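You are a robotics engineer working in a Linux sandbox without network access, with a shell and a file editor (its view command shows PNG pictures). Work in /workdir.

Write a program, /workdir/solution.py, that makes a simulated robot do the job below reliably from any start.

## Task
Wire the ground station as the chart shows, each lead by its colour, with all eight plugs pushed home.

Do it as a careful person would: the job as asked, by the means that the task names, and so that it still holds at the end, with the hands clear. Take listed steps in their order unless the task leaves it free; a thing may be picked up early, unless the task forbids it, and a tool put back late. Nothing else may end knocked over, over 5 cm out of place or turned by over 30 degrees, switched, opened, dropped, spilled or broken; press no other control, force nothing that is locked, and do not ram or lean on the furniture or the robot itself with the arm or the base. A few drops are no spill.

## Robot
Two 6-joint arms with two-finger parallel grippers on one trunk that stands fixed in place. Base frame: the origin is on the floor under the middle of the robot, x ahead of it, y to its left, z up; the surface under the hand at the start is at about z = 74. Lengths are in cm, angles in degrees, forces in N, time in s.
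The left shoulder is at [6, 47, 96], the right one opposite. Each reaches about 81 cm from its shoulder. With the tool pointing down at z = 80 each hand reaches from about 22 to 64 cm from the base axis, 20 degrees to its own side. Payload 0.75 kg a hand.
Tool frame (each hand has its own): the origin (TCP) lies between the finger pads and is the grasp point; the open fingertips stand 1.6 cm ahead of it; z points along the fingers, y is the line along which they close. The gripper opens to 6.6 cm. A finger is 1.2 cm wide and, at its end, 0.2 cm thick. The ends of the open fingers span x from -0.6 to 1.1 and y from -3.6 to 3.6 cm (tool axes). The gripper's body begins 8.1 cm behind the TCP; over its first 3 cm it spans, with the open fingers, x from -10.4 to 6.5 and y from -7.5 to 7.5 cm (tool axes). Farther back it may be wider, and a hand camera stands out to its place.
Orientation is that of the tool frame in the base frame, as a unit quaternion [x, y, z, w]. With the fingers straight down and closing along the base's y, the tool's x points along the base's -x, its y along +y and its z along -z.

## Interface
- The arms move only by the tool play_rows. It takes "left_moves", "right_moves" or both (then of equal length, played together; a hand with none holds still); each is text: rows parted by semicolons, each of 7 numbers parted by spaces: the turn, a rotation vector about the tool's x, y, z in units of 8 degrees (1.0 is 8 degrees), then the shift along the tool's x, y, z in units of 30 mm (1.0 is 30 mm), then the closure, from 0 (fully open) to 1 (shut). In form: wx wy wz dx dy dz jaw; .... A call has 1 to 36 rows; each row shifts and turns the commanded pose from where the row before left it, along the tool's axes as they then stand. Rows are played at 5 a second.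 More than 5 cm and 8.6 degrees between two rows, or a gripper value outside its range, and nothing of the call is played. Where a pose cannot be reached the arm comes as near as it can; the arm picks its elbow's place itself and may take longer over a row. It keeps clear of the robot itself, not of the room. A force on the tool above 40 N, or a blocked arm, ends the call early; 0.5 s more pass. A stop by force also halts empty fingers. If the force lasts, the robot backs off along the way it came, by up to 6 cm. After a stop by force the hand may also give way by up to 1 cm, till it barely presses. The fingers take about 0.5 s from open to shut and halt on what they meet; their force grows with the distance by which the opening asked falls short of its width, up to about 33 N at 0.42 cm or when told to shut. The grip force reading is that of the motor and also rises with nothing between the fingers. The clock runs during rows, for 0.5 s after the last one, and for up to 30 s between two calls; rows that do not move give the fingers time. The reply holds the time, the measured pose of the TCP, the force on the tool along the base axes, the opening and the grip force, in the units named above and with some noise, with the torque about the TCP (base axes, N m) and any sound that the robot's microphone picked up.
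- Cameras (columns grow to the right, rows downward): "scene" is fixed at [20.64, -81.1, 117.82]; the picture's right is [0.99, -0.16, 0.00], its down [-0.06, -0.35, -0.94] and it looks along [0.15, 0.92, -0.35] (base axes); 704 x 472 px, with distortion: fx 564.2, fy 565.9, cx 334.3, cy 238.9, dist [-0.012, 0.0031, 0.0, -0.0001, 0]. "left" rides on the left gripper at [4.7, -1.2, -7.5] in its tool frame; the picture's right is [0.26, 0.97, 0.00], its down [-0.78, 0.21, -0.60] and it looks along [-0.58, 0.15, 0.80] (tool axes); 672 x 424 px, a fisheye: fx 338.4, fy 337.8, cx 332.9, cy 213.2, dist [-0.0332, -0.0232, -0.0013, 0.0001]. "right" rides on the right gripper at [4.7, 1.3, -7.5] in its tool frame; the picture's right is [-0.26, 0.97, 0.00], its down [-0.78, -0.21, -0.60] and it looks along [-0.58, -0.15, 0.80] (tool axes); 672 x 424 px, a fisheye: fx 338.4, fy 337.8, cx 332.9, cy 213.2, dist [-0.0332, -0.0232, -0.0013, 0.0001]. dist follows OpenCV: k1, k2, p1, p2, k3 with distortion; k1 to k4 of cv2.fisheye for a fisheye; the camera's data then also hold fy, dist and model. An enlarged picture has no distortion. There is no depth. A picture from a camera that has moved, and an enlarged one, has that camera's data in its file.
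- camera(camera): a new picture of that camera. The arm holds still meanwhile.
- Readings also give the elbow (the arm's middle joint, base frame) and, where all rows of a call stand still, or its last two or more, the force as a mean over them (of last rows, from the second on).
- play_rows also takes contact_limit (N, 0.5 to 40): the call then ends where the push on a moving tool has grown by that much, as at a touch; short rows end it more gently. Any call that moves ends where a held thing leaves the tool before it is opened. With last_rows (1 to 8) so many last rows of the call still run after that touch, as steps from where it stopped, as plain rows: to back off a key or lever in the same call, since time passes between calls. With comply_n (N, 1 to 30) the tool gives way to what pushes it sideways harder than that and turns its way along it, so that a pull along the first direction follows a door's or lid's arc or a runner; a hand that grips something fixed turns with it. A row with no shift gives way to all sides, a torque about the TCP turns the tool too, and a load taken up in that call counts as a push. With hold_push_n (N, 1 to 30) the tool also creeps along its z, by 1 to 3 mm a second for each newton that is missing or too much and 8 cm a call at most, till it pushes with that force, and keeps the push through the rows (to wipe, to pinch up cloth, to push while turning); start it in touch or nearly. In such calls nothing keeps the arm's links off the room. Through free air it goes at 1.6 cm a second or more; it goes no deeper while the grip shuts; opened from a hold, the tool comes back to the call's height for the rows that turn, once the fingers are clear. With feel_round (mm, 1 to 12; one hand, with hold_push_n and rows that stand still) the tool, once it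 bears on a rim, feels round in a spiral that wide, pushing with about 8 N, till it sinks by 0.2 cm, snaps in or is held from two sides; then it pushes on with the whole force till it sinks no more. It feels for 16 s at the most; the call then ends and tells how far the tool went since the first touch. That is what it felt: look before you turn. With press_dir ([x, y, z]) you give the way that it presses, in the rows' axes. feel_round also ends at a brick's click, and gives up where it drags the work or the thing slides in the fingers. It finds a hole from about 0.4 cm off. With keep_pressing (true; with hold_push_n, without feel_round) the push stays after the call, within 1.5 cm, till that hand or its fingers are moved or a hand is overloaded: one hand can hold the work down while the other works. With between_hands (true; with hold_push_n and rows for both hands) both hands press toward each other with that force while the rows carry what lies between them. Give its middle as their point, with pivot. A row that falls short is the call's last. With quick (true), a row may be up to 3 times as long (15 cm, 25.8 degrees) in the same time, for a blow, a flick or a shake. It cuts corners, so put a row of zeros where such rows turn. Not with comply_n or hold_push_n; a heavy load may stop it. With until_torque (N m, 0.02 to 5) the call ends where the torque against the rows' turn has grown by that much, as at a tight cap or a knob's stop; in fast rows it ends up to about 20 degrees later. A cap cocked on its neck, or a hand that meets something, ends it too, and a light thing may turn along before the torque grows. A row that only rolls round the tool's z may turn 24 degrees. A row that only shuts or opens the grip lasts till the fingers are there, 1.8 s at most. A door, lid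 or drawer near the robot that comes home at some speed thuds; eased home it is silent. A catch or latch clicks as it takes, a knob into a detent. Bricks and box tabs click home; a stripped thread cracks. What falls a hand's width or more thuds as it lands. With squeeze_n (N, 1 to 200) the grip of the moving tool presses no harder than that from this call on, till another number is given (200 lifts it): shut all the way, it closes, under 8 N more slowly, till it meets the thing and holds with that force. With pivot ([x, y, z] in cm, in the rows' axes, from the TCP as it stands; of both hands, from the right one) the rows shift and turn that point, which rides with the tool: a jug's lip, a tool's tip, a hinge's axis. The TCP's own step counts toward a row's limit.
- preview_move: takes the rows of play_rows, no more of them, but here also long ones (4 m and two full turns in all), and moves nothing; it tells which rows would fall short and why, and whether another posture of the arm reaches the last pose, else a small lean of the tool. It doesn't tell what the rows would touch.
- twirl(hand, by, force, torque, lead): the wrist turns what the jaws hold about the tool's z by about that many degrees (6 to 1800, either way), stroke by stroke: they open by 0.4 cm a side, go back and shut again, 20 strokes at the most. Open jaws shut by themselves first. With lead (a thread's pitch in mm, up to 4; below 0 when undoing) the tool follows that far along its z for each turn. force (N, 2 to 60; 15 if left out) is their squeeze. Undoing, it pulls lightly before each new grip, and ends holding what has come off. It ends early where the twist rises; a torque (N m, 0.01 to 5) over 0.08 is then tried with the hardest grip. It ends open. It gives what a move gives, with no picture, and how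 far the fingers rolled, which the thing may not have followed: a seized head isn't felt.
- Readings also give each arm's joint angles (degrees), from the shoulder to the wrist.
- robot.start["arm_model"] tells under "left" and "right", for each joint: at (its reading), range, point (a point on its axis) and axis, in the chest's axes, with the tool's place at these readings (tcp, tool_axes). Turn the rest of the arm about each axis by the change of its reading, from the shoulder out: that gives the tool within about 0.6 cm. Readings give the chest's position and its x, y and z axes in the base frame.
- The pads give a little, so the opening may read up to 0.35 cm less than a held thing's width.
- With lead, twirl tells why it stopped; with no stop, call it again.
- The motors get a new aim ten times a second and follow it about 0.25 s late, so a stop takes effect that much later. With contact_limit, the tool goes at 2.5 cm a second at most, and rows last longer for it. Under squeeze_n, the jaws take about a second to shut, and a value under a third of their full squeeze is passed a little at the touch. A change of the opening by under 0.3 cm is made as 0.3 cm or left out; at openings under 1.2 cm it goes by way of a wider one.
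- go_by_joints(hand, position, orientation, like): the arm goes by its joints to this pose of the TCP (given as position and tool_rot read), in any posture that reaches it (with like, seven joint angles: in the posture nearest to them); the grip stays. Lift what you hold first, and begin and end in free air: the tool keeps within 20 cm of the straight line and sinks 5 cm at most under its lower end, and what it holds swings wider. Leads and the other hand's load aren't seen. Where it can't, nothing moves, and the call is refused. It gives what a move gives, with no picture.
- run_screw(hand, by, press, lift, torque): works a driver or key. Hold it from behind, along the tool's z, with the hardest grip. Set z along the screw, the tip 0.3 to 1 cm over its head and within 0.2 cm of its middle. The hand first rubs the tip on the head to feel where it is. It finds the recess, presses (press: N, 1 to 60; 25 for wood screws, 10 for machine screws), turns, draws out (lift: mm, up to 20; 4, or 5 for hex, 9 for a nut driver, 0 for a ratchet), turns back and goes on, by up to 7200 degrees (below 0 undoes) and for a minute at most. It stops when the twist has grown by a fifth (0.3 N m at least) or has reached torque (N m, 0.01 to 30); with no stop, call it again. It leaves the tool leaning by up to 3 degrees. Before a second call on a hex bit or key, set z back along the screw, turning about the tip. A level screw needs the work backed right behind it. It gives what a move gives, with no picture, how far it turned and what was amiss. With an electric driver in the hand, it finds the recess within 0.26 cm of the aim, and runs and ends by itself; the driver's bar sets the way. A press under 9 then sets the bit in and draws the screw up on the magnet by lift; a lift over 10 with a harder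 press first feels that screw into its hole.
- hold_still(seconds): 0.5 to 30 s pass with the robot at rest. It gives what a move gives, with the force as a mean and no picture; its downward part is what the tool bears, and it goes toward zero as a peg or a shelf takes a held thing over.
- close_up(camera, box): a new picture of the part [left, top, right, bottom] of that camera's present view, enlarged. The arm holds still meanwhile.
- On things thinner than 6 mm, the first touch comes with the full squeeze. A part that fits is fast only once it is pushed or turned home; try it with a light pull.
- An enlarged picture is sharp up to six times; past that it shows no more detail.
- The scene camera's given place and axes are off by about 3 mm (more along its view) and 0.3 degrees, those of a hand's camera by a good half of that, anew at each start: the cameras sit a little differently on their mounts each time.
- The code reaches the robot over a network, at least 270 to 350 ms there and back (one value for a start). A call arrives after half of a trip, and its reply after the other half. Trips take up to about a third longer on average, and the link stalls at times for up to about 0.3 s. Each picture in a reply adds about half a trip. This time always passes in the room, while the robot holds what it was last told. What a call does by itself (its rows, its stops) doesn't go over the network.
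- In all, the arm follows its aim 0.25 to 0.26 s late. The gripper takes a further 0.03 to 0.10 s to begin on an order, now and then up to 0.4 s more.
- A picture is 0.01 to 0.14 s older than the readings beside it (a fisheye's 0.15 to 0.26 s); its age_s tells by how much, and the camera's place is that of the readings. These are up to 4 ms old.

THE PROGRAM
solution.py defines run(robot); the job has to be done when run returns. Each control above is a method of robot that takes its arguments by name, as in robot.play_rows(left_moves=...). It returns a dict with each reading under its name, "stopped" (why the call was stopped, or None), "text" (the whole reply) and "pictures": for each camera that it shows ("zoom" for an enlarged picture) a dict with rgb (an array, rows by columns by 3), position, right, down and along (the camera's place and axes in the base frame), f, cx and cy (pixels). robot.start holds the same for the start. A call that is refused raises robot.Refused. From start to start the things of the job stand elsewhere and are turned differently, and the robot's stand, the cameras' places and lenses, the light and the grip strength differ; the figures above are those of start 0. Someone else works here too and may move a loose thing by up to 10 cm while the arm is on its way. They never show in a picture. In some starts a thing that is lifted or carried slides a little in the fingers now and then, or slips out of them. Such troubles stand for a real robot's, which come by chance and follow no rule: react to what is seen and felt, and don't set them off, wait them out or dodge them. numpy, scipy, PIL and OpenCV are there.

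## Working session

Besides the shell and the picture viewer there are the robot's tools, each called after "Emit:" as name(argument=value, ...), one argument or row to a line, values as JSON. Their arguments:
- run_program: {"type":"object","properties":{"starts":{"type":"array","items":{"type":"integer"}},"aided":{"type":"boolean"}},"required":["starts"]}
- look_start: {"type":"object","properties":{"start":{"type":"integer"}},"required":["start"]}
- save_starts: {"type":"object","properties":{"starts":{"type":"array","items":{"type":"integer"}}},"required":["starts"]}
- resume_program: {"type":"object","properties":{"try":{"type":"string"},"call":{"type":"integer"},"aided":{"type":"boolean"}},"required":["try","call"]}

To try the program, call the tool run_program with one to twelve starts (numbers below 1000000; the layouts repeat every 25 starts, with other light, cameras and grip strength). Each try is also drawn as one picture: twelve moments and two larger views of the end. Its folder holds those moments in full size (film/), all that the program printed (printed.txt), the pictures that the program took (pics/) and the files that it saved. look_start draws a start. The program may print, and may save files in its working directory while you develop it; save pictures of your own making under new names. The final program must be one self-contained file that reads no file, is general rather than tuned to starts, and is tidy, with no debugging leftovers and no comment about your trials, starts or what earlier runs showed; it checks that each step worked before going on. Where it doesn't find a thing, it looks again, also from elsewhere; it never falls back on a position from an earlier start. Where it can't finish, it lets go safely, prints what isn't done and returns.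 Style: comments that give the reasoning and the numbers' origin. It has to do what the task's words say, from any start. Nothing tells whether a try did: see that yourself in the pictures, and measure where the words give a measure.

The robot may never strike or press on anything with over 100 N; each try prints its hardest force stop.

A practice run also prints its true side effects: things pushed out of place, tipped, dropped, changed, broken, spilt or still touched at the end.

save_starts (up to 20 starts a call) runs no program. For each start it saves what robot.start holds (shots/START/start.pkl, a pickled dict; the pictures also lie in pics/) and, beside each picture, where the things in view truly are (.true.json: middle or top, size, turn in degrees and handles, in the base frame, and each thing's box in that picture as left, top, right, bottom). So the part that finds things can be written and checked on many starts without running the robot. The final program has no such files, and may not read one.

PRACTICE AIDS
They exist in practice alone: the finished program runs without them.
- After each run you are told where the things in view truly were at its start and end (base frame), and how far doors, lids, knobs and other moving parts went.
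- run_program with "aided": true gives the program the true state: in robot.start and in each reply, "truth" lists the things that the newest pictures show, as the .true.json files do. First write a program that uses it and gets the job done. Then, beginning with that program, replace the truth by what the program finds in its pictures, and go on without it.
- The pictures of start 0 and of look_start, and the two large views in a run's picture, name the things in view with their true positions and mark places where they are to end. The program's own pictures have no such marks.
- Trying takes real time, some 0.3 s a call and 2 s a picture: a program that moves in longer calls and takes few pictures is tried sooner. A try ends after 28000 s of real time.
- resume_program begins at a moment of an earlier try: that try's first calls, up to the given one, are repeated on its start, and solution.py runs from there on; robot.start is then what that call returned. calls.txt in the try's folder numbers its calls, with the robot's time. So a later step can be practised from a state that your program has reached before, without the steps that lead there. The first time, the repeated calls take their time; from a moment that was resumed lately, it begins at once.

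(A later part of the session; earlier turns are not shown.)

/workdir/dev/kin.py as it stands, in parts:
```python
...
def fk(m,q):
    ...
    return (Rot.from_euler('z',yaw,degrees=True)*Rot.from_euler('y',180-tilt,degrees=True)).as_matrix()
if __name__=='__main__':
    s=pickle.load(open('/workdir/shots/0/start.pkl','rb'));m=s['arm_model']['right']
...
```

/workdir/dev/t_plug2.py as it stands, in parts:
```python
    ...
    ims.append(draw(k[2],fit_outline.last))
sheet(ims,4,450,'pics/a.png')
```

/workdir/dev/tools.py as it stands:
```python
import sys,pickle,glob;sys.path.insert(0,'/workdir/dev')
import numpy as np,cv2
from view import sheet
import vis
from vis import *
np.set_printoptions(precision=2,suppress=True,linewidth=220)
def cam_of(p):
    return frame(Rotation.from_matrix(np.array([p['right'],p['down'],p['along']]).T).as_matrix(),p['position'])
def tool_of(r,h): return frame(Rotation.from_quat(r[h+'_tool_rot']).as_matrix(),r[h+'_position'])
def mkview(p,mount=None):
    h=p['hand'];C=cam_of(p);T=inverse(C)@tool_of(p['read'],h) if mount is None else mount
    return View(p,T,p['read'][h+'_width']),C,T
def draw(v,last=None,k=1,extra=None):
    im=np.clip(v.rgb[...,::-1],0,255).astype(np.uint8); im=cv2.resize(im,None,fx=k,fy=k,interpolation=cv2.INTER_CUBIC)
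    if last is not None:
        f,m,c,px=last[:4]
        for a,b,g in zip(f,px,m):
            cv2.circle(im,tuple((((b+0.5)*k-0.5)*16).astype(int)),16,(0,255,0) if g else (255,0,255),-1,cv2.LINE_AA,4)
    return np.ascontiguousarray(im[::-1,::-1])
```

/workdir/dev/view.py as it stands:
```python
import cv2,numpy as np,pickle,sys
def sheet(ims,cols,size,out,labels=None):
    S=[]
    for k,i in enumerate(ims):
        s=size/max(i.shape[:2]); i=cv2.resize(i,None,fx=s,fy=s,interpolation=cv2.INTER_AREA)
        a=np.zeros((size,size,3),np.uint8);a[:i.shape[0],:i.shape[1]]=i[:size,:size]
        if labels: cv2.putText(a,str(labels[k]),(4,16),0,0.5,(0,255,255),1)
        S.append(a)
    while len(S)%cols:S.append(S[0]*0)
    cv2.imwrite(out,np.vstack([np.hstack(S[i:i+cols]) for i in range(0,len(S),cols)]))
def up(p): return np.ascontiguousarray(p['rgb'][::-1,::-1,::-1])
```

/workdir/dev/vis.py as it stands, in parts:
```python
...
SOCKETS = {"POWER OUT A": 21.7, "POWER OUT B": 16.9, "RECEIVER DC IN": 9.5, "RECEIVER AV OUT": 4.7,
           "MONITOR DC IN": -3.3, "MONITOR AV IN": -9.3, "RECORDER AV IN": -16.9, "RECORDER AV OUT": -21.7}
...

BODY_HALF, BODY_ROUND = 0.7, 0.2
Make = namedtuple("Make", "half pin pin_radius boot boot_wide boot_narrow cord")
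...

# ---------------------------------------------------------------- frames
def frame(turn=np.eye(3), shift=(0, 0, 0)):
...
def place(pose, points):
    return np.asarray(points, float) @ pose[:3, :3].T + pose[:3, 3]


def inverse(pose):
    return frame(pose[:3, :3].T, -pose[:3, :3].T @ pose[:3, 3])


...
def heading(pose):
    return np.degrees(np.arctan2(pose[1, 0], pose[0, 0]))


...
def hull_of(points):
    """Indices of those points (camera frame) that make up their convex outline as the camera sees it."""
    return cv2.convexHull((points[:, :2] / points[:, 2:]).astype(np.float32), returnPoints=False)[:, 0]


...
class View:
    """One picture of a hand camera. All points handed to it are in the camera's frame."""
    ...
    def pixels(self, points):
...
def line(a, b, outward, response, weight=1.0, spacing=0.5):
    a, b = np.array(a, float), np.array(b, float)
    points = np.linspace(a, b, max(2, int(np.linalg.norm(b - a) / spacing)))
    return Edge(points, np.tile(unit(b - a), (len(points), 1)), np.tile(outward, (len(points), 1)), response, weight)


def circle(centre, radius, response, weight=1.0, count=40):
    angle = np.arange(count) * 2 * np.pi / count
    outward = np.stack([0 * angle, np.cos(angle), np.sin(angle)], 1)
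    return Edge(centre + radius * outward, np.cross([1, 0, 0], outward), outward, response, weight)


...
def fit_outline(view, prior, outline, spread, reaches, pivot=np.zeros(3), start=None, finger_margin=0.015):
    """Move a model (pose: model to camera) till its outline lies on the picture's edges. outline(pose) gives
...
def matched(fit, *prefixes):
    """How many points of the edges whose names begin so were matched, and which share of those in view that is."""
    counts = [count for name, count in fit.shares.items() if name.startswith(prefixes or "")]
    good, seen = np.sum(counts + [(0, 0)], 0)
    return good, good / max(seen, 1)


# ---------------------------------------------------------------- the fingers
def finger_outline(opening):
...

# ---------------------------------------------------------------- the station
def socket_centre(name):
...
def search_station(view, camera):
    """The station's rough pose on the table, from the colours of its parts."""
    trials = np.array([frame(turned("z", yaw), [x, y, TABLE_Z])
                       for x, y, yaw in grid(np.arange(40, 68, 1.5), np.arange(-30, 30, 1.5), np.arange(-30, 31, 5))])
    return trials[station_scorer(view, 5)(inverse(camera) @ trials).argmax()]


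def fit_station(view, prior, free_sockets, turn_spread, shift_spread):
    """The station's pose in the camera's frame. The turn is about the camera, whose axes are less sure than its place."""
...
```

Emit:
run_program(
  starts=[0,7],
)

```text
start 0: the program ran to its end; ended at 230 s after 151 calls; force stops 0; side effects: none; picture: runs/007_start0/film.png
truly, at the start (base frame, cm): power lead middle [30.9, -4.9, 74.3]; power plug middle [40.1, 2.8, 74.7], turned -68.0 degrees; power plug middle [42.8, -3.8, 74.7], turned -68.0 degrees; power lead middle [34.1, 20.7, 74.3]; power plug middle [45.6, 24.3, 74.7], turned -90.0 degrees; power plug middle [45.5, 17.1, 74.7], turned -90.0 degrees; video lead middle [34.8, -17.4, 74.3]; video plug middle [45.4, -11.1, 74.7], turned -76.0 degrees; video plug middle [47.1, -18.1, 74.7], turned -76.0 degrees; video lead middle [27.2, -22.3, 74.4]; video plug middle [39.5, -22.4, 74.7], turned -107.0 degrees; video plug middle [37.4, -29.3, 74.7], turned -107.0 degrees; propeller carton middle [42.0, 36.0, 74.9], turned -6.0 degrees; wiring chart middle [72.3, 5.7, 87.3], turned -84.0 degrees
truly, at the end (base frame, cm): power lead middle [30.9, -4.9, 74.3]; power plug middle [40.1, 2.8, 74.7], turned -68.0 degrees; power plug middle [42.8, -3.8, 74.7], turned -68.0 degrees; power lead middle [34.1, 20.7, 74.3]; power plug middle [45.6, 24.3, 74.7], turned -90.0 degrees; power plug middle [45.5, 17.1, 74.7], turned -90.0 degrees; video lead middle [34.8, -17.4, 74.3]; video plug middle [45.4, -11.1, 74.7], turned -76.0 degrees; video plug middle [47.1, -18.1, 74.7], turned -76.0 degrees; video lead middle [27.2, -22.3, 74.4]; video plug middle [39.5, -22.4, 74.7], turned -107.0 degrees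; video plug middle [37.4, -29.3, 74.7], turned -107.0 degrees; propeller carton middle [42.0, 36.0, 74.9], turned -6.0 degrees; brown pizza-style box right front ear middle [32.6, 46.4, 74.1], turned to -0.0 degrees (shut 90.0, open 0.0); brown pizza-style box right side middle [41.8, 46.4, 74.1], turned to 0.0 degrees (shut 90.0, open 0.0); brown pizza-style box right back ear middle [50.9, 46.5, 74.1], turned to 0.0 degrees (shut 90.0, open 0.0)
truly, parts that move: brown pizza-style box right front ear turns from 90 (shut) to 0 (open) degrees: -0 at the start, -0 to -0 on the way, -0 at the end; brown pizza-style box right side turns from 90 (shut) to 0 (open) degrees: 0 at the start, 0 to 0 on the way, 0 at the end; brown pizza-style box right back ear turns from 90 (shut) to 0 (open) degrees: 0 at the start, 0 to 0 on the way, 0 at the end
every row is in reach

start 7: the program ran to its end; ended at 231 s after 151 calls; force stops 0; side effects: none; picture: runs/007_start7/film.png
truly, at the start (base frame, cm): power lead middle [36.3, -13.4, 74.4]; power plug middle [45.8, -6.1, 74.7], turned -68.0 degrees; power plug middle [47.6, -11.2, 74.7], turned -61.0 degrees; power lead middle [34.5, 7.5, 74.3]; power plug middle [46.4, 5.1, 74.7], turned -118.0 degrees; power plug middle [42.9, -1.2, 74.7], turned -119.0 degrees; video lead middle [39.0, -19.5, 74.4]; video plug middle [52.0, -19.7, 74.7], turned -102.0 degrees; video plug middle [48.2, -26.2, 74.7], turned -102.0 degrees; video lead middle [31.2, -39.4, 74.3]; video plug middle [39.8, -30.7, 74.7], turned -62.0 degrees; video plug middle [43.2, -37.0, 74.7], turned -62.0 degrees; propeller carton middle [47.0, 26.0, 74.9], turned -6.0 degrees
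truly, at the end (base frame, cm): power lead middle [36.3, -13.4, 74.4]; power plug middle [45.8, -6.1, 74.7], turned -68.0 degrees; power plug middle [47.6, -11.2, 74.7], turned -61.0 degrees; power lead middle [34.5, 7.5, 74.3]; power plug middle [46.4, 5.1, 74.7], turned -118.0 degrees; power plug middle [42.9, -1.2, 74.7], turned -119.0 degrees; video lead middle [39.0, -19.5, 74.4]; video plug middle [52.0, -19.7, 74.7], turned -102.0 degrees; video plug middle [48.2, -26.2, 74.7], turned -102.0 degrees; video lead middle [31.2, -39.4, 74.3]; video plug middle [39.8, -30.7, 74.7], turned -62.0 degrees; video plug middle [43.2, -37.0, 74.7], turned -62.0 degrees; brown pizza-style box right front ear middle [37.6, 36.4, 74.1], turned to -0.0 degrees (shut 90.0, open 0.0); brown pizza-style box inner wall middle [32.3, 47.5, 74.1], turned to -0.0 degrees (shut 90.0, open 0.0); brown pizza-style box wall top middle [35.0, 47.5, 74.1], turned to -0.0 degrees (shut 90.0, open 0.0); propeller carton middle [47.0, 26.0, 74.9], turned -6.0 degrees
truly, parts that move: brown pizza-style box right front ear turns from 90 (shut) to 0 (open) degrees: -0 at the start, -0 to -0 on the way, -0 at the end; brown pizza-style box inner wall turns from 90 (shut) to 0 (open) degrees: -0 at the start, -0 to -0 on the way, -0 at the end; brown pizza-style box wall top turns from 90 (shut) to 0 (open) degrees: -0 at the start, -0 to -0 on the way, -0 at the end
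every row is in reach
```

```bash
cd /workdir && cat > dev/t_joint.py <<'E'
from tools import *
import kin
np.set_printoptions(precision=2,suppress=True,linewidth=220)
try:
    import matplotlib; print('mpl')
except Exception as e: print(e)
def plot(xs,ys,cs,w=270,h=270,title=''):
    im=np.full((h,w,3),255,np.uint8);xs=np.array(xs);ys=np.array(ys)
    sx=np.abs(xs).max()*1.05+1e-9;sy=np.abs(ys).max()*1.05+1e-9
    cv2.line(im,(w//2,0),(w//2,h),(200,200,200));cv2.line(im,(0,h//2),(w,h//2),(200,200,200))
    for x,y,c in zip(xs,ys,cs):cv2.circle(im,(int(w/2+x/sx*w/2),int(h/2-y/sy*h/2)),2,c,-1)
    cv2.putText(im,f'{title} x{sx:.2f} y{sy:.2f}',(2,14),0,0.45,(0,0,0));cv2.rectangle(im,(0,0),(w-1,h-1),(0,0,0));return im
if __name__=='__main__':
  rows=[];J6=[0,1,3,4,5,6]
  for s in (0,7):
    log,am=pickle.load(open(f'runs/007_start{s}/log.pkl','rb'));m=am['right']
    if s==0:print(m)
    D=[];prev=None
    for e in log:
        r=e['read'];q=np.array(r['right_joint angles']);T=tool_of(r,'right');P,A,J=kin.fk(m,q);J=J[:,J6]
        err=np.concatenate([e['cmd'][0]-T[:3,3],Rotation.from_matrix(e['cmd'][1]@T[:3,:3].T).as_rotvec()])
        lag=np.degrees(np.linalg.solve(J,err))
        tau=J.T@np.concatenate([np.array(r.get('right_mean force',r['right_ft_force']))/100,r['right_moment']])
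        if prev is not None:D.append((e['tag'],q[J6]-prev,lag,tau))
        prev=q[J6]
    print('fk err',P-T[:3,3])
    cs=[(255,0,0) if d[0]=='rand' else (0,0,255) for d in D]
    rows.append(np.hstack([plot([d[1][j] for d in D],[d[2][j] for d in D],cs,title=f'J{j+1} move/lag') for j in range(6)]))
    rows.append(np.hstack([plot([d[2][j] for d in D],[d[3][j] for d in D],cs,title=f'J{j+1} lag/tau') for j in range(6)]))
    for d in D[:8]:print(d)
  cv2.imwrite('pics/a.png',np.vstack(rows))
E
python dev/t_joint.py
```

```text
No module named 'matplotlib'
{'at': [50.91, 11.38, 0.0, 74.35, 0.04, 95.49, 50.57], 'range': [[-175.0, 175.0], [-104.0, 70.0], [0.0, 0.0], [2.0, 178.0], [-175.0, 175.0], [-105.0, 126.0], [-175.0, 175.0]], 'point': [[6.0, -47.0, -4.81], [6.0, -47.0, 0.0], [6.0, -47.0, 0.0], [13.42, -37.87, 28.23], [25.99, -22.39, 29.72], [32.28, -14.65, 30.47], [32.14, -14.82, 20.0]], 'axis': [[0.0, 0.0, 1.0], [-0.7761, 0.6306, 0.0], [0.0, 0.0, 0.0], [-0.7761, 0.6306, 0.0], [0.6288, 0.774, 0.0745], [-0.7761, 0.6306, 0.0006], [-0.0139, -0.0161, -0.9998]], 'slides': [False, False, False, False, False, False, False], 'tcp': [32.01, -14.98, 10.5], 'tool_axes': [[-0.9999, -0.0051, 0.0131], [-0.0053, 0.9999, -0.016], [-0.0131, -0.0161, -0.9998]]}
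fk err [ 0.01  0.   -0.02]
('rand', array([ 0. ,  0.6, -0.5,  0.6,  0.9, -0.4]), array([-0.11,  0.27, -0.19, -0.31,  0.06, -0.22]), array([-0.51,  0.02,  1.75,  0.33,  1.13,  0.19]))
('hold', array([0., 0., 0., 0., 0., 0.]), array([-0.09,  0.25, -0.15, -0.32,  0.05, -0.18]), array([-0.22, -0.31,  1.19,  0.29,  0.85,  0.16]))
('hold', array([0. , 0.1, 0. , 0. , 0. , 0. ]), array([-0.08,  0.22, -0.1 , -0.34,  0.04, -0.15]), array([-0.16, -0.24,  1.09,  0.31,  0.76,  0.18]))
('hold', array([-0.1,  0. , -0.1,  0. ,  0. ,  0. ]), array([-0.07,  0.2 , -0.08, -0.34,  0.05, -0.14]), array([-0.15, -0.27,  0.98,  0.23,  0.67,  0.12]))
('rand', array([ 0.1,  0. ,  0.6, -0.4, -0.7,  0.3]), array([ 0.29, -0.59,  0.73, -0.48, -0.57,  0.52]), array([ 0.05, -0.3 , -2.01, -0.32, -0.95, -0.06]))
('rand', array([ 0.1, -0.5,  3.3, -1. , -2.6,  3.2]), array([ 0.21, -0.94,  0.44, -0.49, -0.27,  0.46]), array([ 0.33,  0.72, -2.3 , -0.23, -1.41, -0.05]))
('rand', array([-0.1, -0.1, -2. ,  1.8,  2.3, -3.9]), array([-0.32,  0.03, -0.48, -0.57, -0.  ,  0.15]), array([0.13, 1.26, 1.78, 0.35, 0.66, 0.07]))
('rand', array([ 0.2, -1.8,  4.2, -2.7, -1.3,  3.5]), array([ 0.38, -0.88,  0.58, -0.62, -0.35,  0.55]), array([ 0.2 ,  0.63, -2.17, -0.31, -1.3 , -0.06]))
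fk err [0.04 0.   0.05]
('rand', array([ 0.2,  0.7, -1.5,  0.3,  1.6, -0.1]), array([ 0.31,  0.23, -0.18,  0.35, -0.37, -0.55]), array([-0.89,  0.37,  2.51,  0.19,  1.42,  0.06]))
('hold', array([ 0.1,  0. , -0.1,  0. ,  0. ,  0. ]), array([ 0.32,  0.24, -0.16,  0.27, -0.28, -0.49]), array([-0.68,  0.23,  2.33,  0.22,  1.29,  0.04]))
('hold', array([0., 0., 0., 0., 0., 0.]), array([ 0.27,  0.19, -0.06,  0.25, -0.35, -0.49]), array([-0.69,  0.07,  2.01,  0.17,  1.19,  0.05]))
('hold', array([ 0. ,  0. ,  0. ,  0. ,  0. , -0.1]), array([ 0.27,  0.17,  0.  ,  0.21, -0.37, -0.35]), array([-0.65, -0.01,  1.9 ,  0.16,  1.19,  0.04]))
('rand', array([ 0.4,  0. ,  0.7, -0.6, -1.3,  0.6]), array([ 0.3 , -0.59,  0.6 ,  0.19, -0.4 ,  0.2 ]), array([ 0.03, -0.46, -1.81, -0.22, -0.83,  0.02]))
('rand', array([ 0. , -0.4,  3.2, -1.4, -2.5,  3.3]), array([ 0.25, -1.05,  0.42,  0.54, -0.31, -0.19]), array([ 0.42,  0.62, -2.31, -0.24, -1.39, -0.03]))
('rand', array([-0.1,  0. , -2.2,  2.1,  2.2, -3.9]), array([-0.24, -0.19, -0.21,  0.32,  0.03, -0.57]), array([0.07, 0.74, 2.22, 0.36, 0.95, 0.04]))
('rand', array([ 0.3, -2. ,  4.8, -2.6, -1.4,  3.4]), array([ 0.4 , -0.84,  0.18, -0.13, -0.08,  0.2 ]), array([ 0.03,  0.66, -2.14, -0.34, -1.26, -0.07]))
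```

View /workdir/pics/a.png

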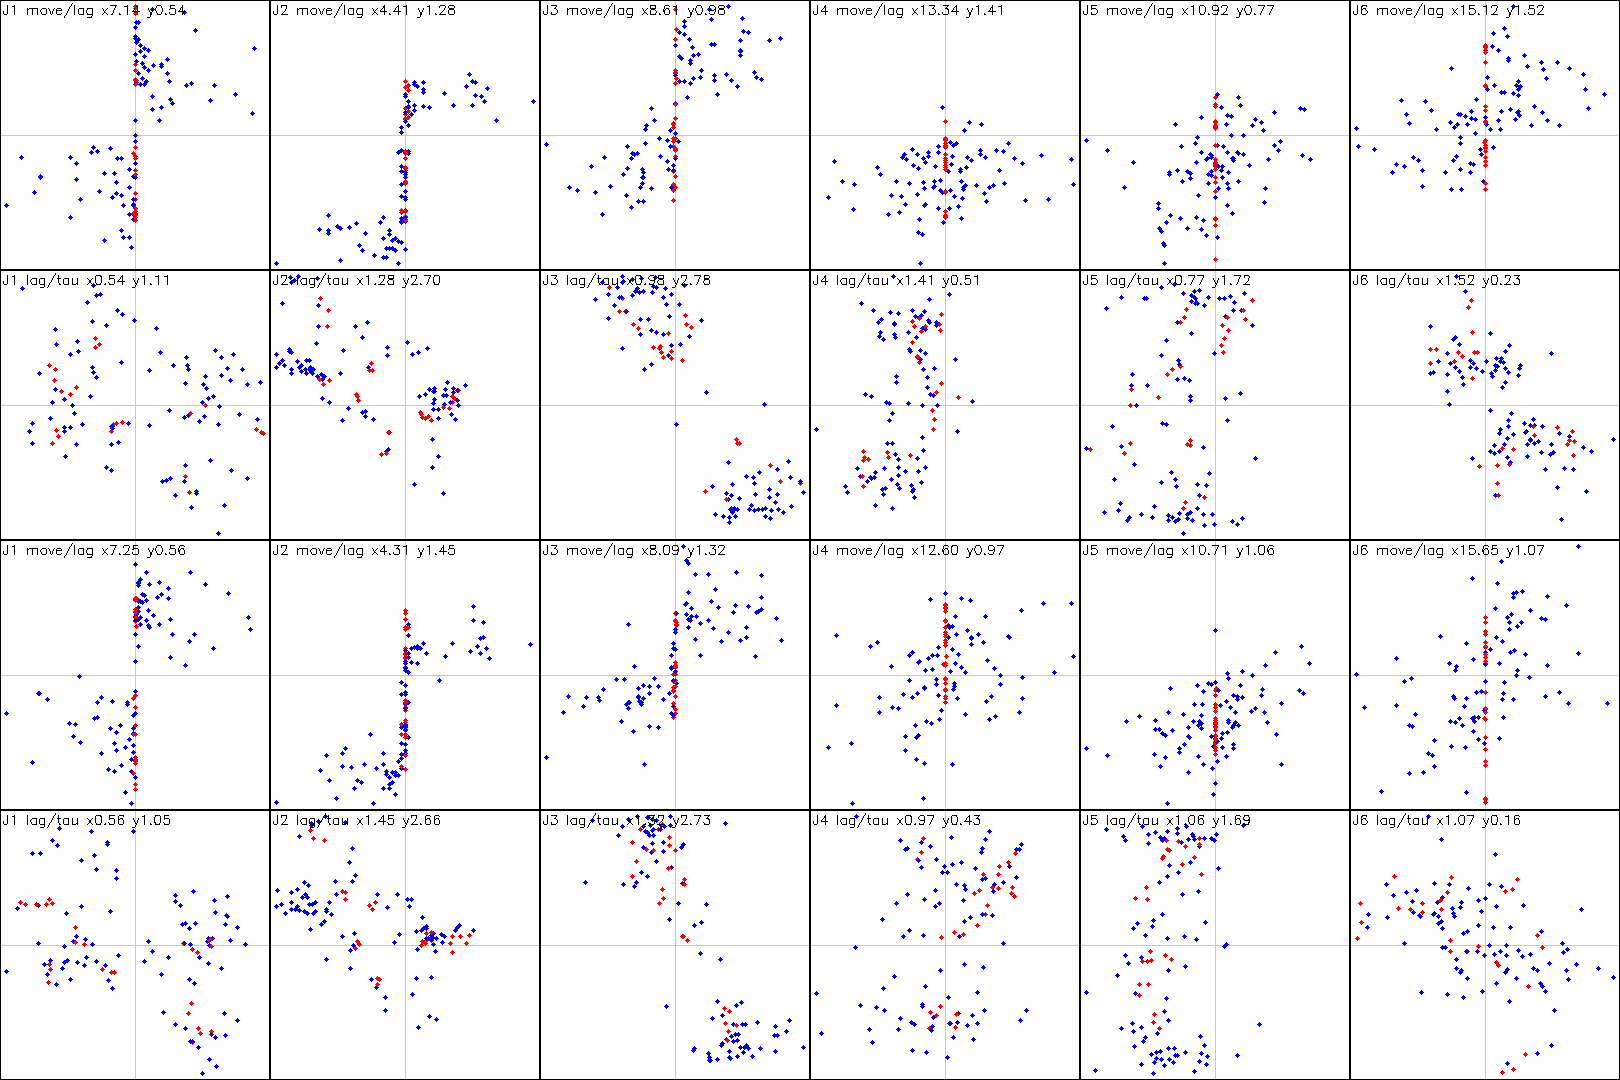

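```bash
cd /workdir && cat > dev/t_joint2.py <<'E'
from tools import *
import kin
J6=[0,1,3,4,5,6]
for s in (0,7):
    log,am=pickle.load(open(f'runs/007_start{s}/log.pkl','rb'));m=am['right']
    A=[];b=[];prev=None;big=[]
    for e in log:
        r=e['read'];q=np.array(r['right_joint angles']);T=tool_of(r,'right');P,_,J=kin.fk(m,q);J=J[:,J6]
        if prev is not None and e['tag']=='rand':
            d=q[J6]-prev
            if (np.abs(d[:3])>0.25).all():
                A.append(np.hstack([np.radians(J[:3])*np.tanh(d/0.2),np.eye(3),np.radians(J[:3,:3])*d[:3]]));b.append(e['cmd'][0]-T[:3,3])
        prev=q[J6]
    A=np.vstack(A);b=np.concatenate(b);x=np.linalg.lstsq(A,b,rcond=None)[0]
    print(len(b)//3,x,'raw',b.reshape(-1,3).std(0),'res',(b-A@x).reshape(-1,3).std(0))
    # true motion from pictures
    S=None;out=[]
    for e in log:
        if 'rgb' not in e: continue
        v,C,T=mkview(e)
        if S is None:
            S=C@fit_station(v,inverse(C)@search_station(v,C),SOCKETS,3,[2,2,0.5]).pose
        f=fit_station(v,inverse(C)@S,SOCKETS,0.7,0.3)
        tool=tool_of(e['read'],'right');true=S@inverse(f.pose)@T
        tip=np.array([-2,0,4.])
        out.append([*(place(true,tip)-place(tool,tip)),*Rotation.from_matrix(true[:3,:3]@tool[:3,:3].T).as_rotvec(degrees=True),*matched(f,'ring')])
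    out=np.array(out);print(out[:12]);print('std',out.std(0))
E
python dev/t_joint2.py
```

```text
35 [  0.2   0.7   0.3  -0.   -0.  153.5   0.1   0.    0.2  -0.   -0.    0. ] raw [0.2 0.2 0.4] res [0.1 0.1 0.1]
[[ -0.   -0.    0.    0.   -0.    0.   65.    1. ]
 [ -0.    0.   -0.    0.   -0.1   0.   72.    0.9]
 [  0.    0.   -0.   -0.   -0.2  -0.1  72.    0.9]
 [  0.1   0.   -0.1  -0.   -0.8  -0.1  80.    1. ]
 [  0.    0.   -0.    0.   -0.3   0.   80.    1. ]
 [  0.1  -0.   -0.2   0.   -0.8  -0.   80.    0.9]
 [ -0.1   0.2  -0.1   0.1   0.9   0.1 104.    1. ]
 [  0.1   0.   -0.    0.   -0.4  -0.1  80.    1. ]
 [  0.1   0.   -0.1   0.   -0.4  -0.   80.    1. ]
 [ -0.1   0.1   0.1   0.2   0.4   0.2  55.    0.9]
 [  0.1   0.   -0.    0.   -0.4  -0.   80.    1. ]
 [  0.    0.   -0.    0.1  -0.2   0.   80.    1. ]]
std [ 0.1  0.1  0.   0.1  0.4  0.1 10.9  0. ]
32 [   0.3    0.7    0.4    0.     0.1 -233.5    0.     0.1    0.2   -0.    -0.     0. ] raw [0.2 0.2 0.4] res [0.1 0.1 0.1]
[[ -0.   -0.   -0.    0.   -0.1   0.  109.    1. ]
 [ -0.   -0.   -0.    0.   -0.1   0.1 107.    1. ]
 [ -0.1  -0.1  -0.1   0.   -0.3   0.2 101.    1. ]
 [ -0.   -0.   -0.1  -0.1  -0.6  -0.1 120.    1. ]
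 [ -0.   -0.   -0.1  -0.1  -0.4  -0.1 109.    1. ]
 [ -0.1   0.   -0.1  -0.   -0.7  -0.  120.    1. ]
 [  0.1  -0.2   0.2   0.1   0.1  -0.1  89.    1. ]
 [ -0.   -0.   -0.1  -0.1  -0.5  -0.2 120.    1. ]
 [ -0.    0.   -0.1  -0.1  -0.5  -0.1 120.    1. ]
 [  0.   -0.   -0.    0.    0.1   0.1  93.    1. ]
 [ -0.   -0.   -0.1  -0.   -0.4   0.1 111.    1. ]
 [ -0.    0.   -0.1  -0.1  -0.3  -0.1 115.    1. ]]
std [ 0.   0.   0.1  0.1  0.2  0.1 10.9  0. ]
```

```bash
cd /workdir && sed -i 's/^np.set_printoptions.*//' dev/kin.py && cat > dev/t_scene.py <<'E'
from tools import *
import time
ims=[];out={}
for s in range(25):
    st=pickle.load(open(f'shots/{s}/start.pkl','rb'));p=st['pictures']['scene']
    C=cam_of(p);v=View(p,np.eye(4),0);v.fingers=[]
    t0=time.time();S0=search_station(v,C)
    f=fit_station(v,inverse(C)@S0,SOCKETS,0.4,[2,2,0.4]);S=C@f.pose
    import json
    tr=json.load(open(glob.glob(f'shots/{s}/pics/*scene.true.json')[0]))
    tr=tr if isinstance(tr,list) else list(tr.values())[0]
    ch=[t for t in tr if 'chart' in t['name']]
    print(s,C[:3,3],'coarse',S0[:2,3],round(heading(S0)),S[:3,3],Rotation.from_matrix(S[:3,:3]).as_rotvec(degrees=True),np.round([*matched(f,'ring'),*matched(f,'board')],2),ch and (ch[0]['centre'],ch[0]['yaw']),round(time.time()-t0,1))
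    ims.append(draw(v,fit_outline.last)[::-1,::-1]);out[s]=S
pickle.dump(out,open('dev/stations.pkl','wb'))
cv2.imwrite('pics/a.png',np.vstack([np.hstack([ims[k] for k in r]) for r in ((1,2),(3,4))]))
E
python dev/t_scene.py
```

```text
Traceback (most recent call last):
  File "/workdir/dev/t_scene.py", line 12, in <module>
    ch=[t for t in tr if 'chart' in t['name']]
                   ^^
TypeError: 'float' object is not iterable
```

View /workdir/pics/a.png

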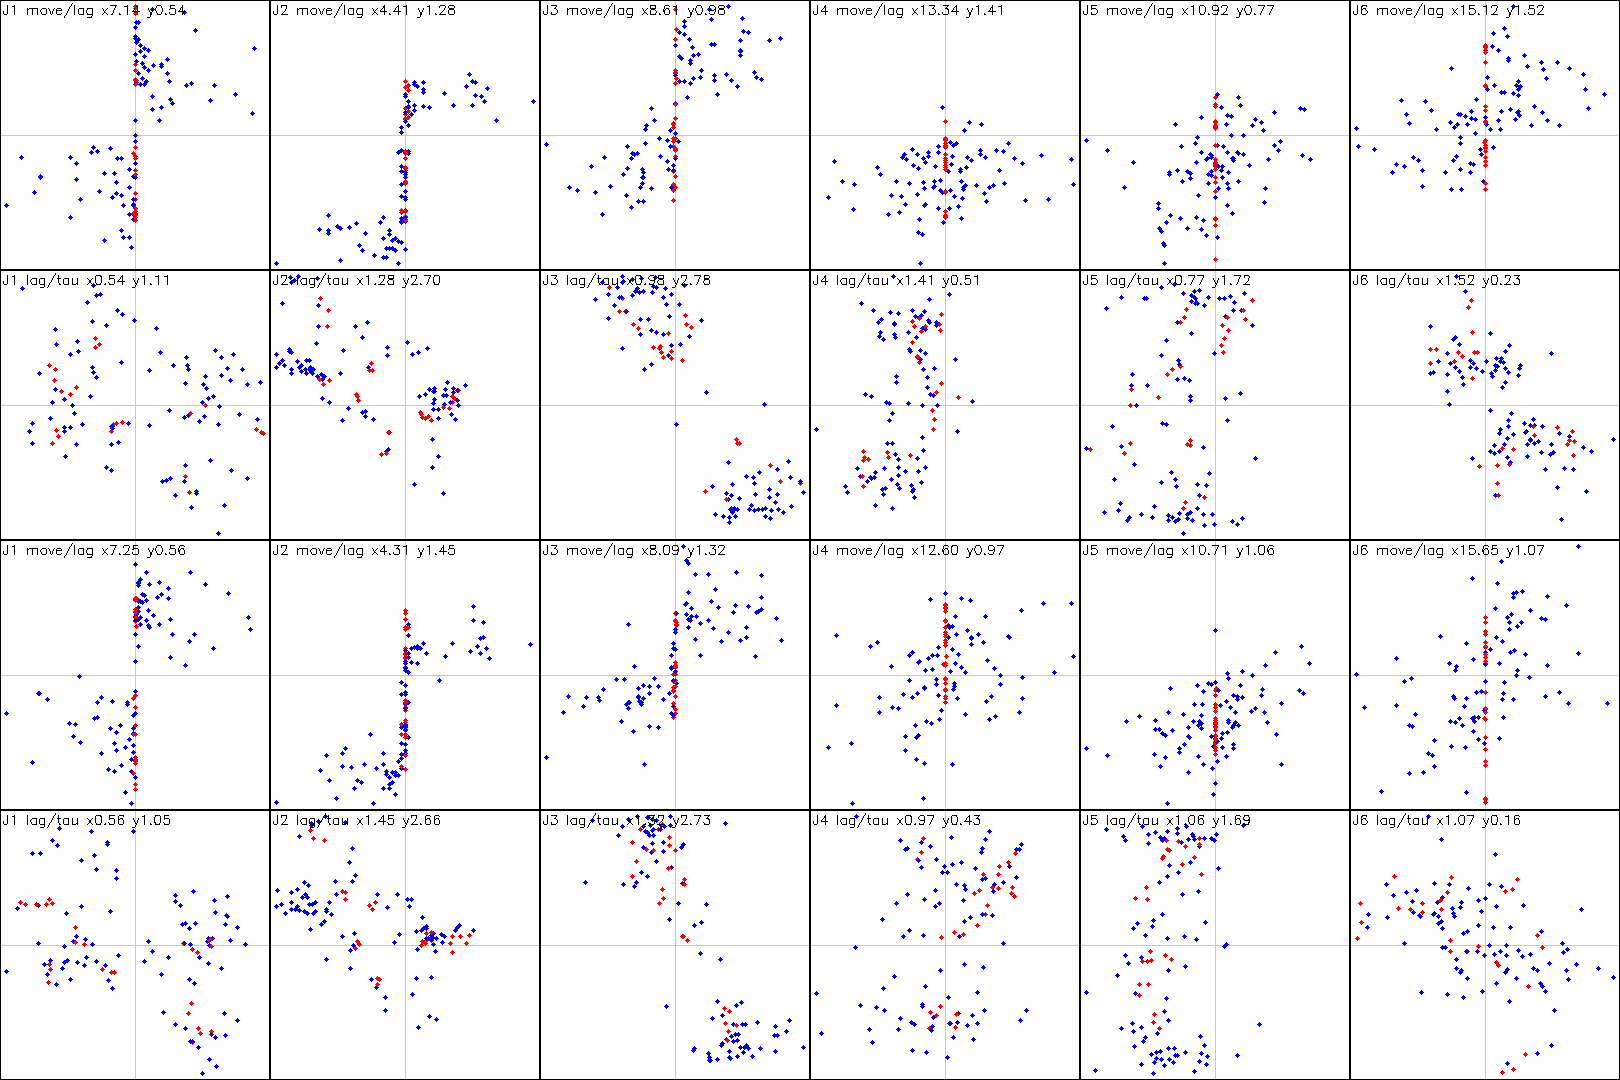

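```bash
cd /workdir && sed -i 's/else list(tr.values())\[0\]/else [x for x in tr.values() if isinstance(x,list) and x and isinstance(x[0],dict)][0]/' dev/t_scene.py && python dev/t_scene.py
```

```text
0 [ 20.64 -81.1  117.82] coarse [50.5 -6. ] 0 [50.92 -5.02 73.38] [0.06 0.04 0.28] [271.     0.97 106.     0.91] ([72.3, 5.7, 87.3], -84.0) 0.5
1 [  1.85  88.24 174.74] coarse [46.   1.5] 0 [46.36  0.21 73.63] [ 0.09 -0.25  0.44] [199.     0.71 107.     0.91] ([66.6, 13.6, 87.3], -90.0) 0.5
2 [ 22.65 -63.96 150.17] coarse [52. -6.] 0 [51.68 -5.47 74.1 ] [ 0.2  -0.6  -0.16] [280.     1.   110.     0.94] [] 0.4
3 [  1.3  -75.18 124.27] coarse [50.5 -4.5] 0 [50.46 -4.84 74.54] [0.55 0.3  0.12] [277.     0.99 109.     0.93] [] 0.4
4 [  1.92 -74.   129.38] coarse [50.5 -6. ] 0 [50.72 -4.78 73.55] [ 0.29  0.45 -0.03] [280.     1.   106.     0.91] [] 0.4
5 [  9.67 -72.67 137.29] coarse [50.5 -6. ] 0 [50.62 -5.36 74.04] [ 0.32 -0.2   0.03] [280.     1.    97.     0.83] [] 0.4
6 [ 16.25 -66.9  139.47] coarse [56.5  0. ] 0 [55.76  0.21 73.91] [ 0.27 -0.41  0.26] [279.     1.   109.     0.93] [] 0.5
7 [  8.01 -86.38 122.07] coarse [ 55.  -16.5] 0 [ 55.88 -15.32  73.92] [0.14 0.37 0.01] [280.     1.   110.     0.94] [] 0.4
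8 [ 11.96 -73.33 142.78] coarse [46. -6.] 0 [46.6  -4.68 73.99] [ 0.32 -0.6  -0.01] [280.     1.   109.     0.93] ([72.0, 4.7, 87.3], -91.0) 0.5
9 [  4.42 -90.31 118.03] coarse [ 50.5 -15. ] 0 [ 50.21 -14.5   74.45] [0.26 0.26 0.37] [279.     1.   108.     0.92] [] 0.4
10 [  7.16 -84.37 107.1 ] coarse [50.5 -6. ] 0 [50.97 -5.33 73.84] [-0.12  0.81 -0.19] [280.     1.   102.     0.87] [] 0.5
11 [ 21.15   0.24 177.39] coarse [50.5 -4.5] 0 [49.98 -5.18 74.15] [-0.07  0.08 -0.21] [251.     0.9   88.     0.75] [] 0.5
12 [ 21.91  20.21 174.46] coarse [50.5 -6. ] 0 [50.62 -5.79 74.23] [-0.17 -0.43  0.02] [237.     0.85 105.     0.9 ] [] 0.5
13 [  2.36 -87.38 112.56] coarse [ 50.5 -10.5] 0 [50.63 -9.83 73.98] [ 0.11  0.76 -0.23] [279.     1.   106.     0.91] [] 0.4
14 [ 15.77 -12.17 175.75] coarse [50.5 -9. ] 0 [51.04 -9.78 73.74] [ 0.08 -0.1   0.03] [252.     0.9  100.     0.85] [] 0.5
15 [ 14.34 -81.62 118.81] coarse [52.  -4.5] 0 [51.47 -4.12 74.29] [0.5  0.19 0.06] [280.     1.   107.     0.91] [] 0.4
16 [ 21.82 -68.25 150.3 ] coarse [52.  -4.5] 0 [51.39 -4.76 74.6 ] [ 0.48 -0.61 -0.2 ] [266.     0.95 109.     0.93] [] 0.4
17 [ 17.46 -72.13 137.23] coarse [50.5 -6. ] 0 [50.49 -4.92 73.83] [ 0.25 -0.47  0.02] [263.     0.94 109.     0.93] [] 0.5
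18 [ 10.7  -85.24 122.68] coarse [ 55. -15.] 0 [ 54.84 -14.59  73.92] [0.32 0.35 0.58] [279.     1.   109.     0.93] [] 0.5
19 [ 21.37 -20.44 179.69] coarse [ 52.  -10.5] 0 [ 51.17 -11.2   74.25] [ 0.07 -0.12  0.18] [200.     0.71  80.     0.68] ([74.3, 3.0, 87.3], -89.0) 0.4
20 [  0.09 -75.76 125.83] coarse [50.5 -4.5] 0 [50.46 -4.68 74.16] [0.24 0.38 0.33] [280.     1.   109.     0.93] [] 0.5
21 [ 11.11 -58.59 152.26] coarse [50.5 -4.5] 0 [50.6  -4.48 74.4 ] [ 0.48 -0.53  0.1 ] [280.     1.   110.     0.94] [] 0.4
22 [ 18.64  -4.72 173.85] coarse [ 50.5 -15. ] 0 [ 50.75 -15.74  74.45] [-0.24 -0.34  0.19] [279.     1.    98.     0.84] [] 0.5
23 [  8.32 -77.04 129.04] coarse [50.5 -6. ] 0 [50.46 -5.19 73.85] [0.16 0.05 0.22] [279.     1.   109.     0.93] [] 0.4
24 [ 14.    -0.85 175.63] coarse [52. -6.] 0 [50.7  -5.78 74.34] [ 0.06 -0.14 -0.38] [242.     0.86  70.     0.6 ] [] 0.5
```

```bash
cd /workdir && python - <<'E'
s=open('dev/vis.py').read()
a=s.index('BODY_HALF, BODY_ROUND =');b=s.index('# ---------------------------------------------------------------- frames')
s=s[:a]+'''BODY_LONG, BODY_WIDE, BODY_ROUND = 1.3, 0.7, 0.22
BOOT, BOOT_WIDE, BOOT_NARROW, CORD = 1.01, 0.465, 0.30, 0.21
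Pin = namedtuple("Pin", "length radius")
PINS = {"black": Pin(1.0, 0.275), "red": Pin(1.0, 0.275), "yellow": Pin(1.4, 0.16), "white": Pin(1.4, 0.16)}

FINGER = np.array([[1.0, 0, 1.6], [0.1, 0, 1.45], [-1.6, 0, -5.0], [-1.6, 0, -7.5], [2.15, 3.8, -4.7], [0.6, 2.8, -9.0], [2.3, 0, -4.7]])


'''+s[b:]
a=s.index('# ---------------------------------------------------------------- the fingers');b=s.index('# ---------------------------------------------------------------- the station')
s=s[:a]+s[b:]
open('dev/core.py','w').write(s)
E
cat > dev/t_fing.py <<'E'
from tools import *
L=pickle.load(open('runs/006_start0/log.pkl','rb'))
F=[p for p in L if p['tag']=='finger']
H1=vis.FINGER.copy();H2=np.array([[0.9,0,1.65],[-0.2,0,1.65],[-3.44,0.98,-4.67],[-1.82,0.9,-6.85],[-5.15,5.97,-7.12],[2.15,3.74,-4.72],[-3.64,1.58,-3.41],[0.6,2.76,-9.01]])
ims=[]
for p in [F[k] for k in (0,4,6,10,14,16)]:
    im=None
    for H,c in((H1,(0,0,255)),(H2,(0,255,255))):
        vis.FINGER=H;v,C,T=mkview(p)
        if im is None: im=np.clip(v.rgb[...,::-1]*1.3,0,255).astype(np.uint8)
        for f in v.fingers:
            h=f[hull_of(f)]
            for a,b in zip(h,np.roll(h,1,0)):
                cv2.polylines(im,[v.pixels(np.linspace(a,b,30)).astype(np.int32)],False,c)
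    ims.append(im[::-1,::-1])
cv2.imwrite('pics/a.png',np.vstack([np.hstack([ims[k],ims[k+3]]) for k in range(3)]))
E
python dev/t_fing.py
```

```text
(no output)
```

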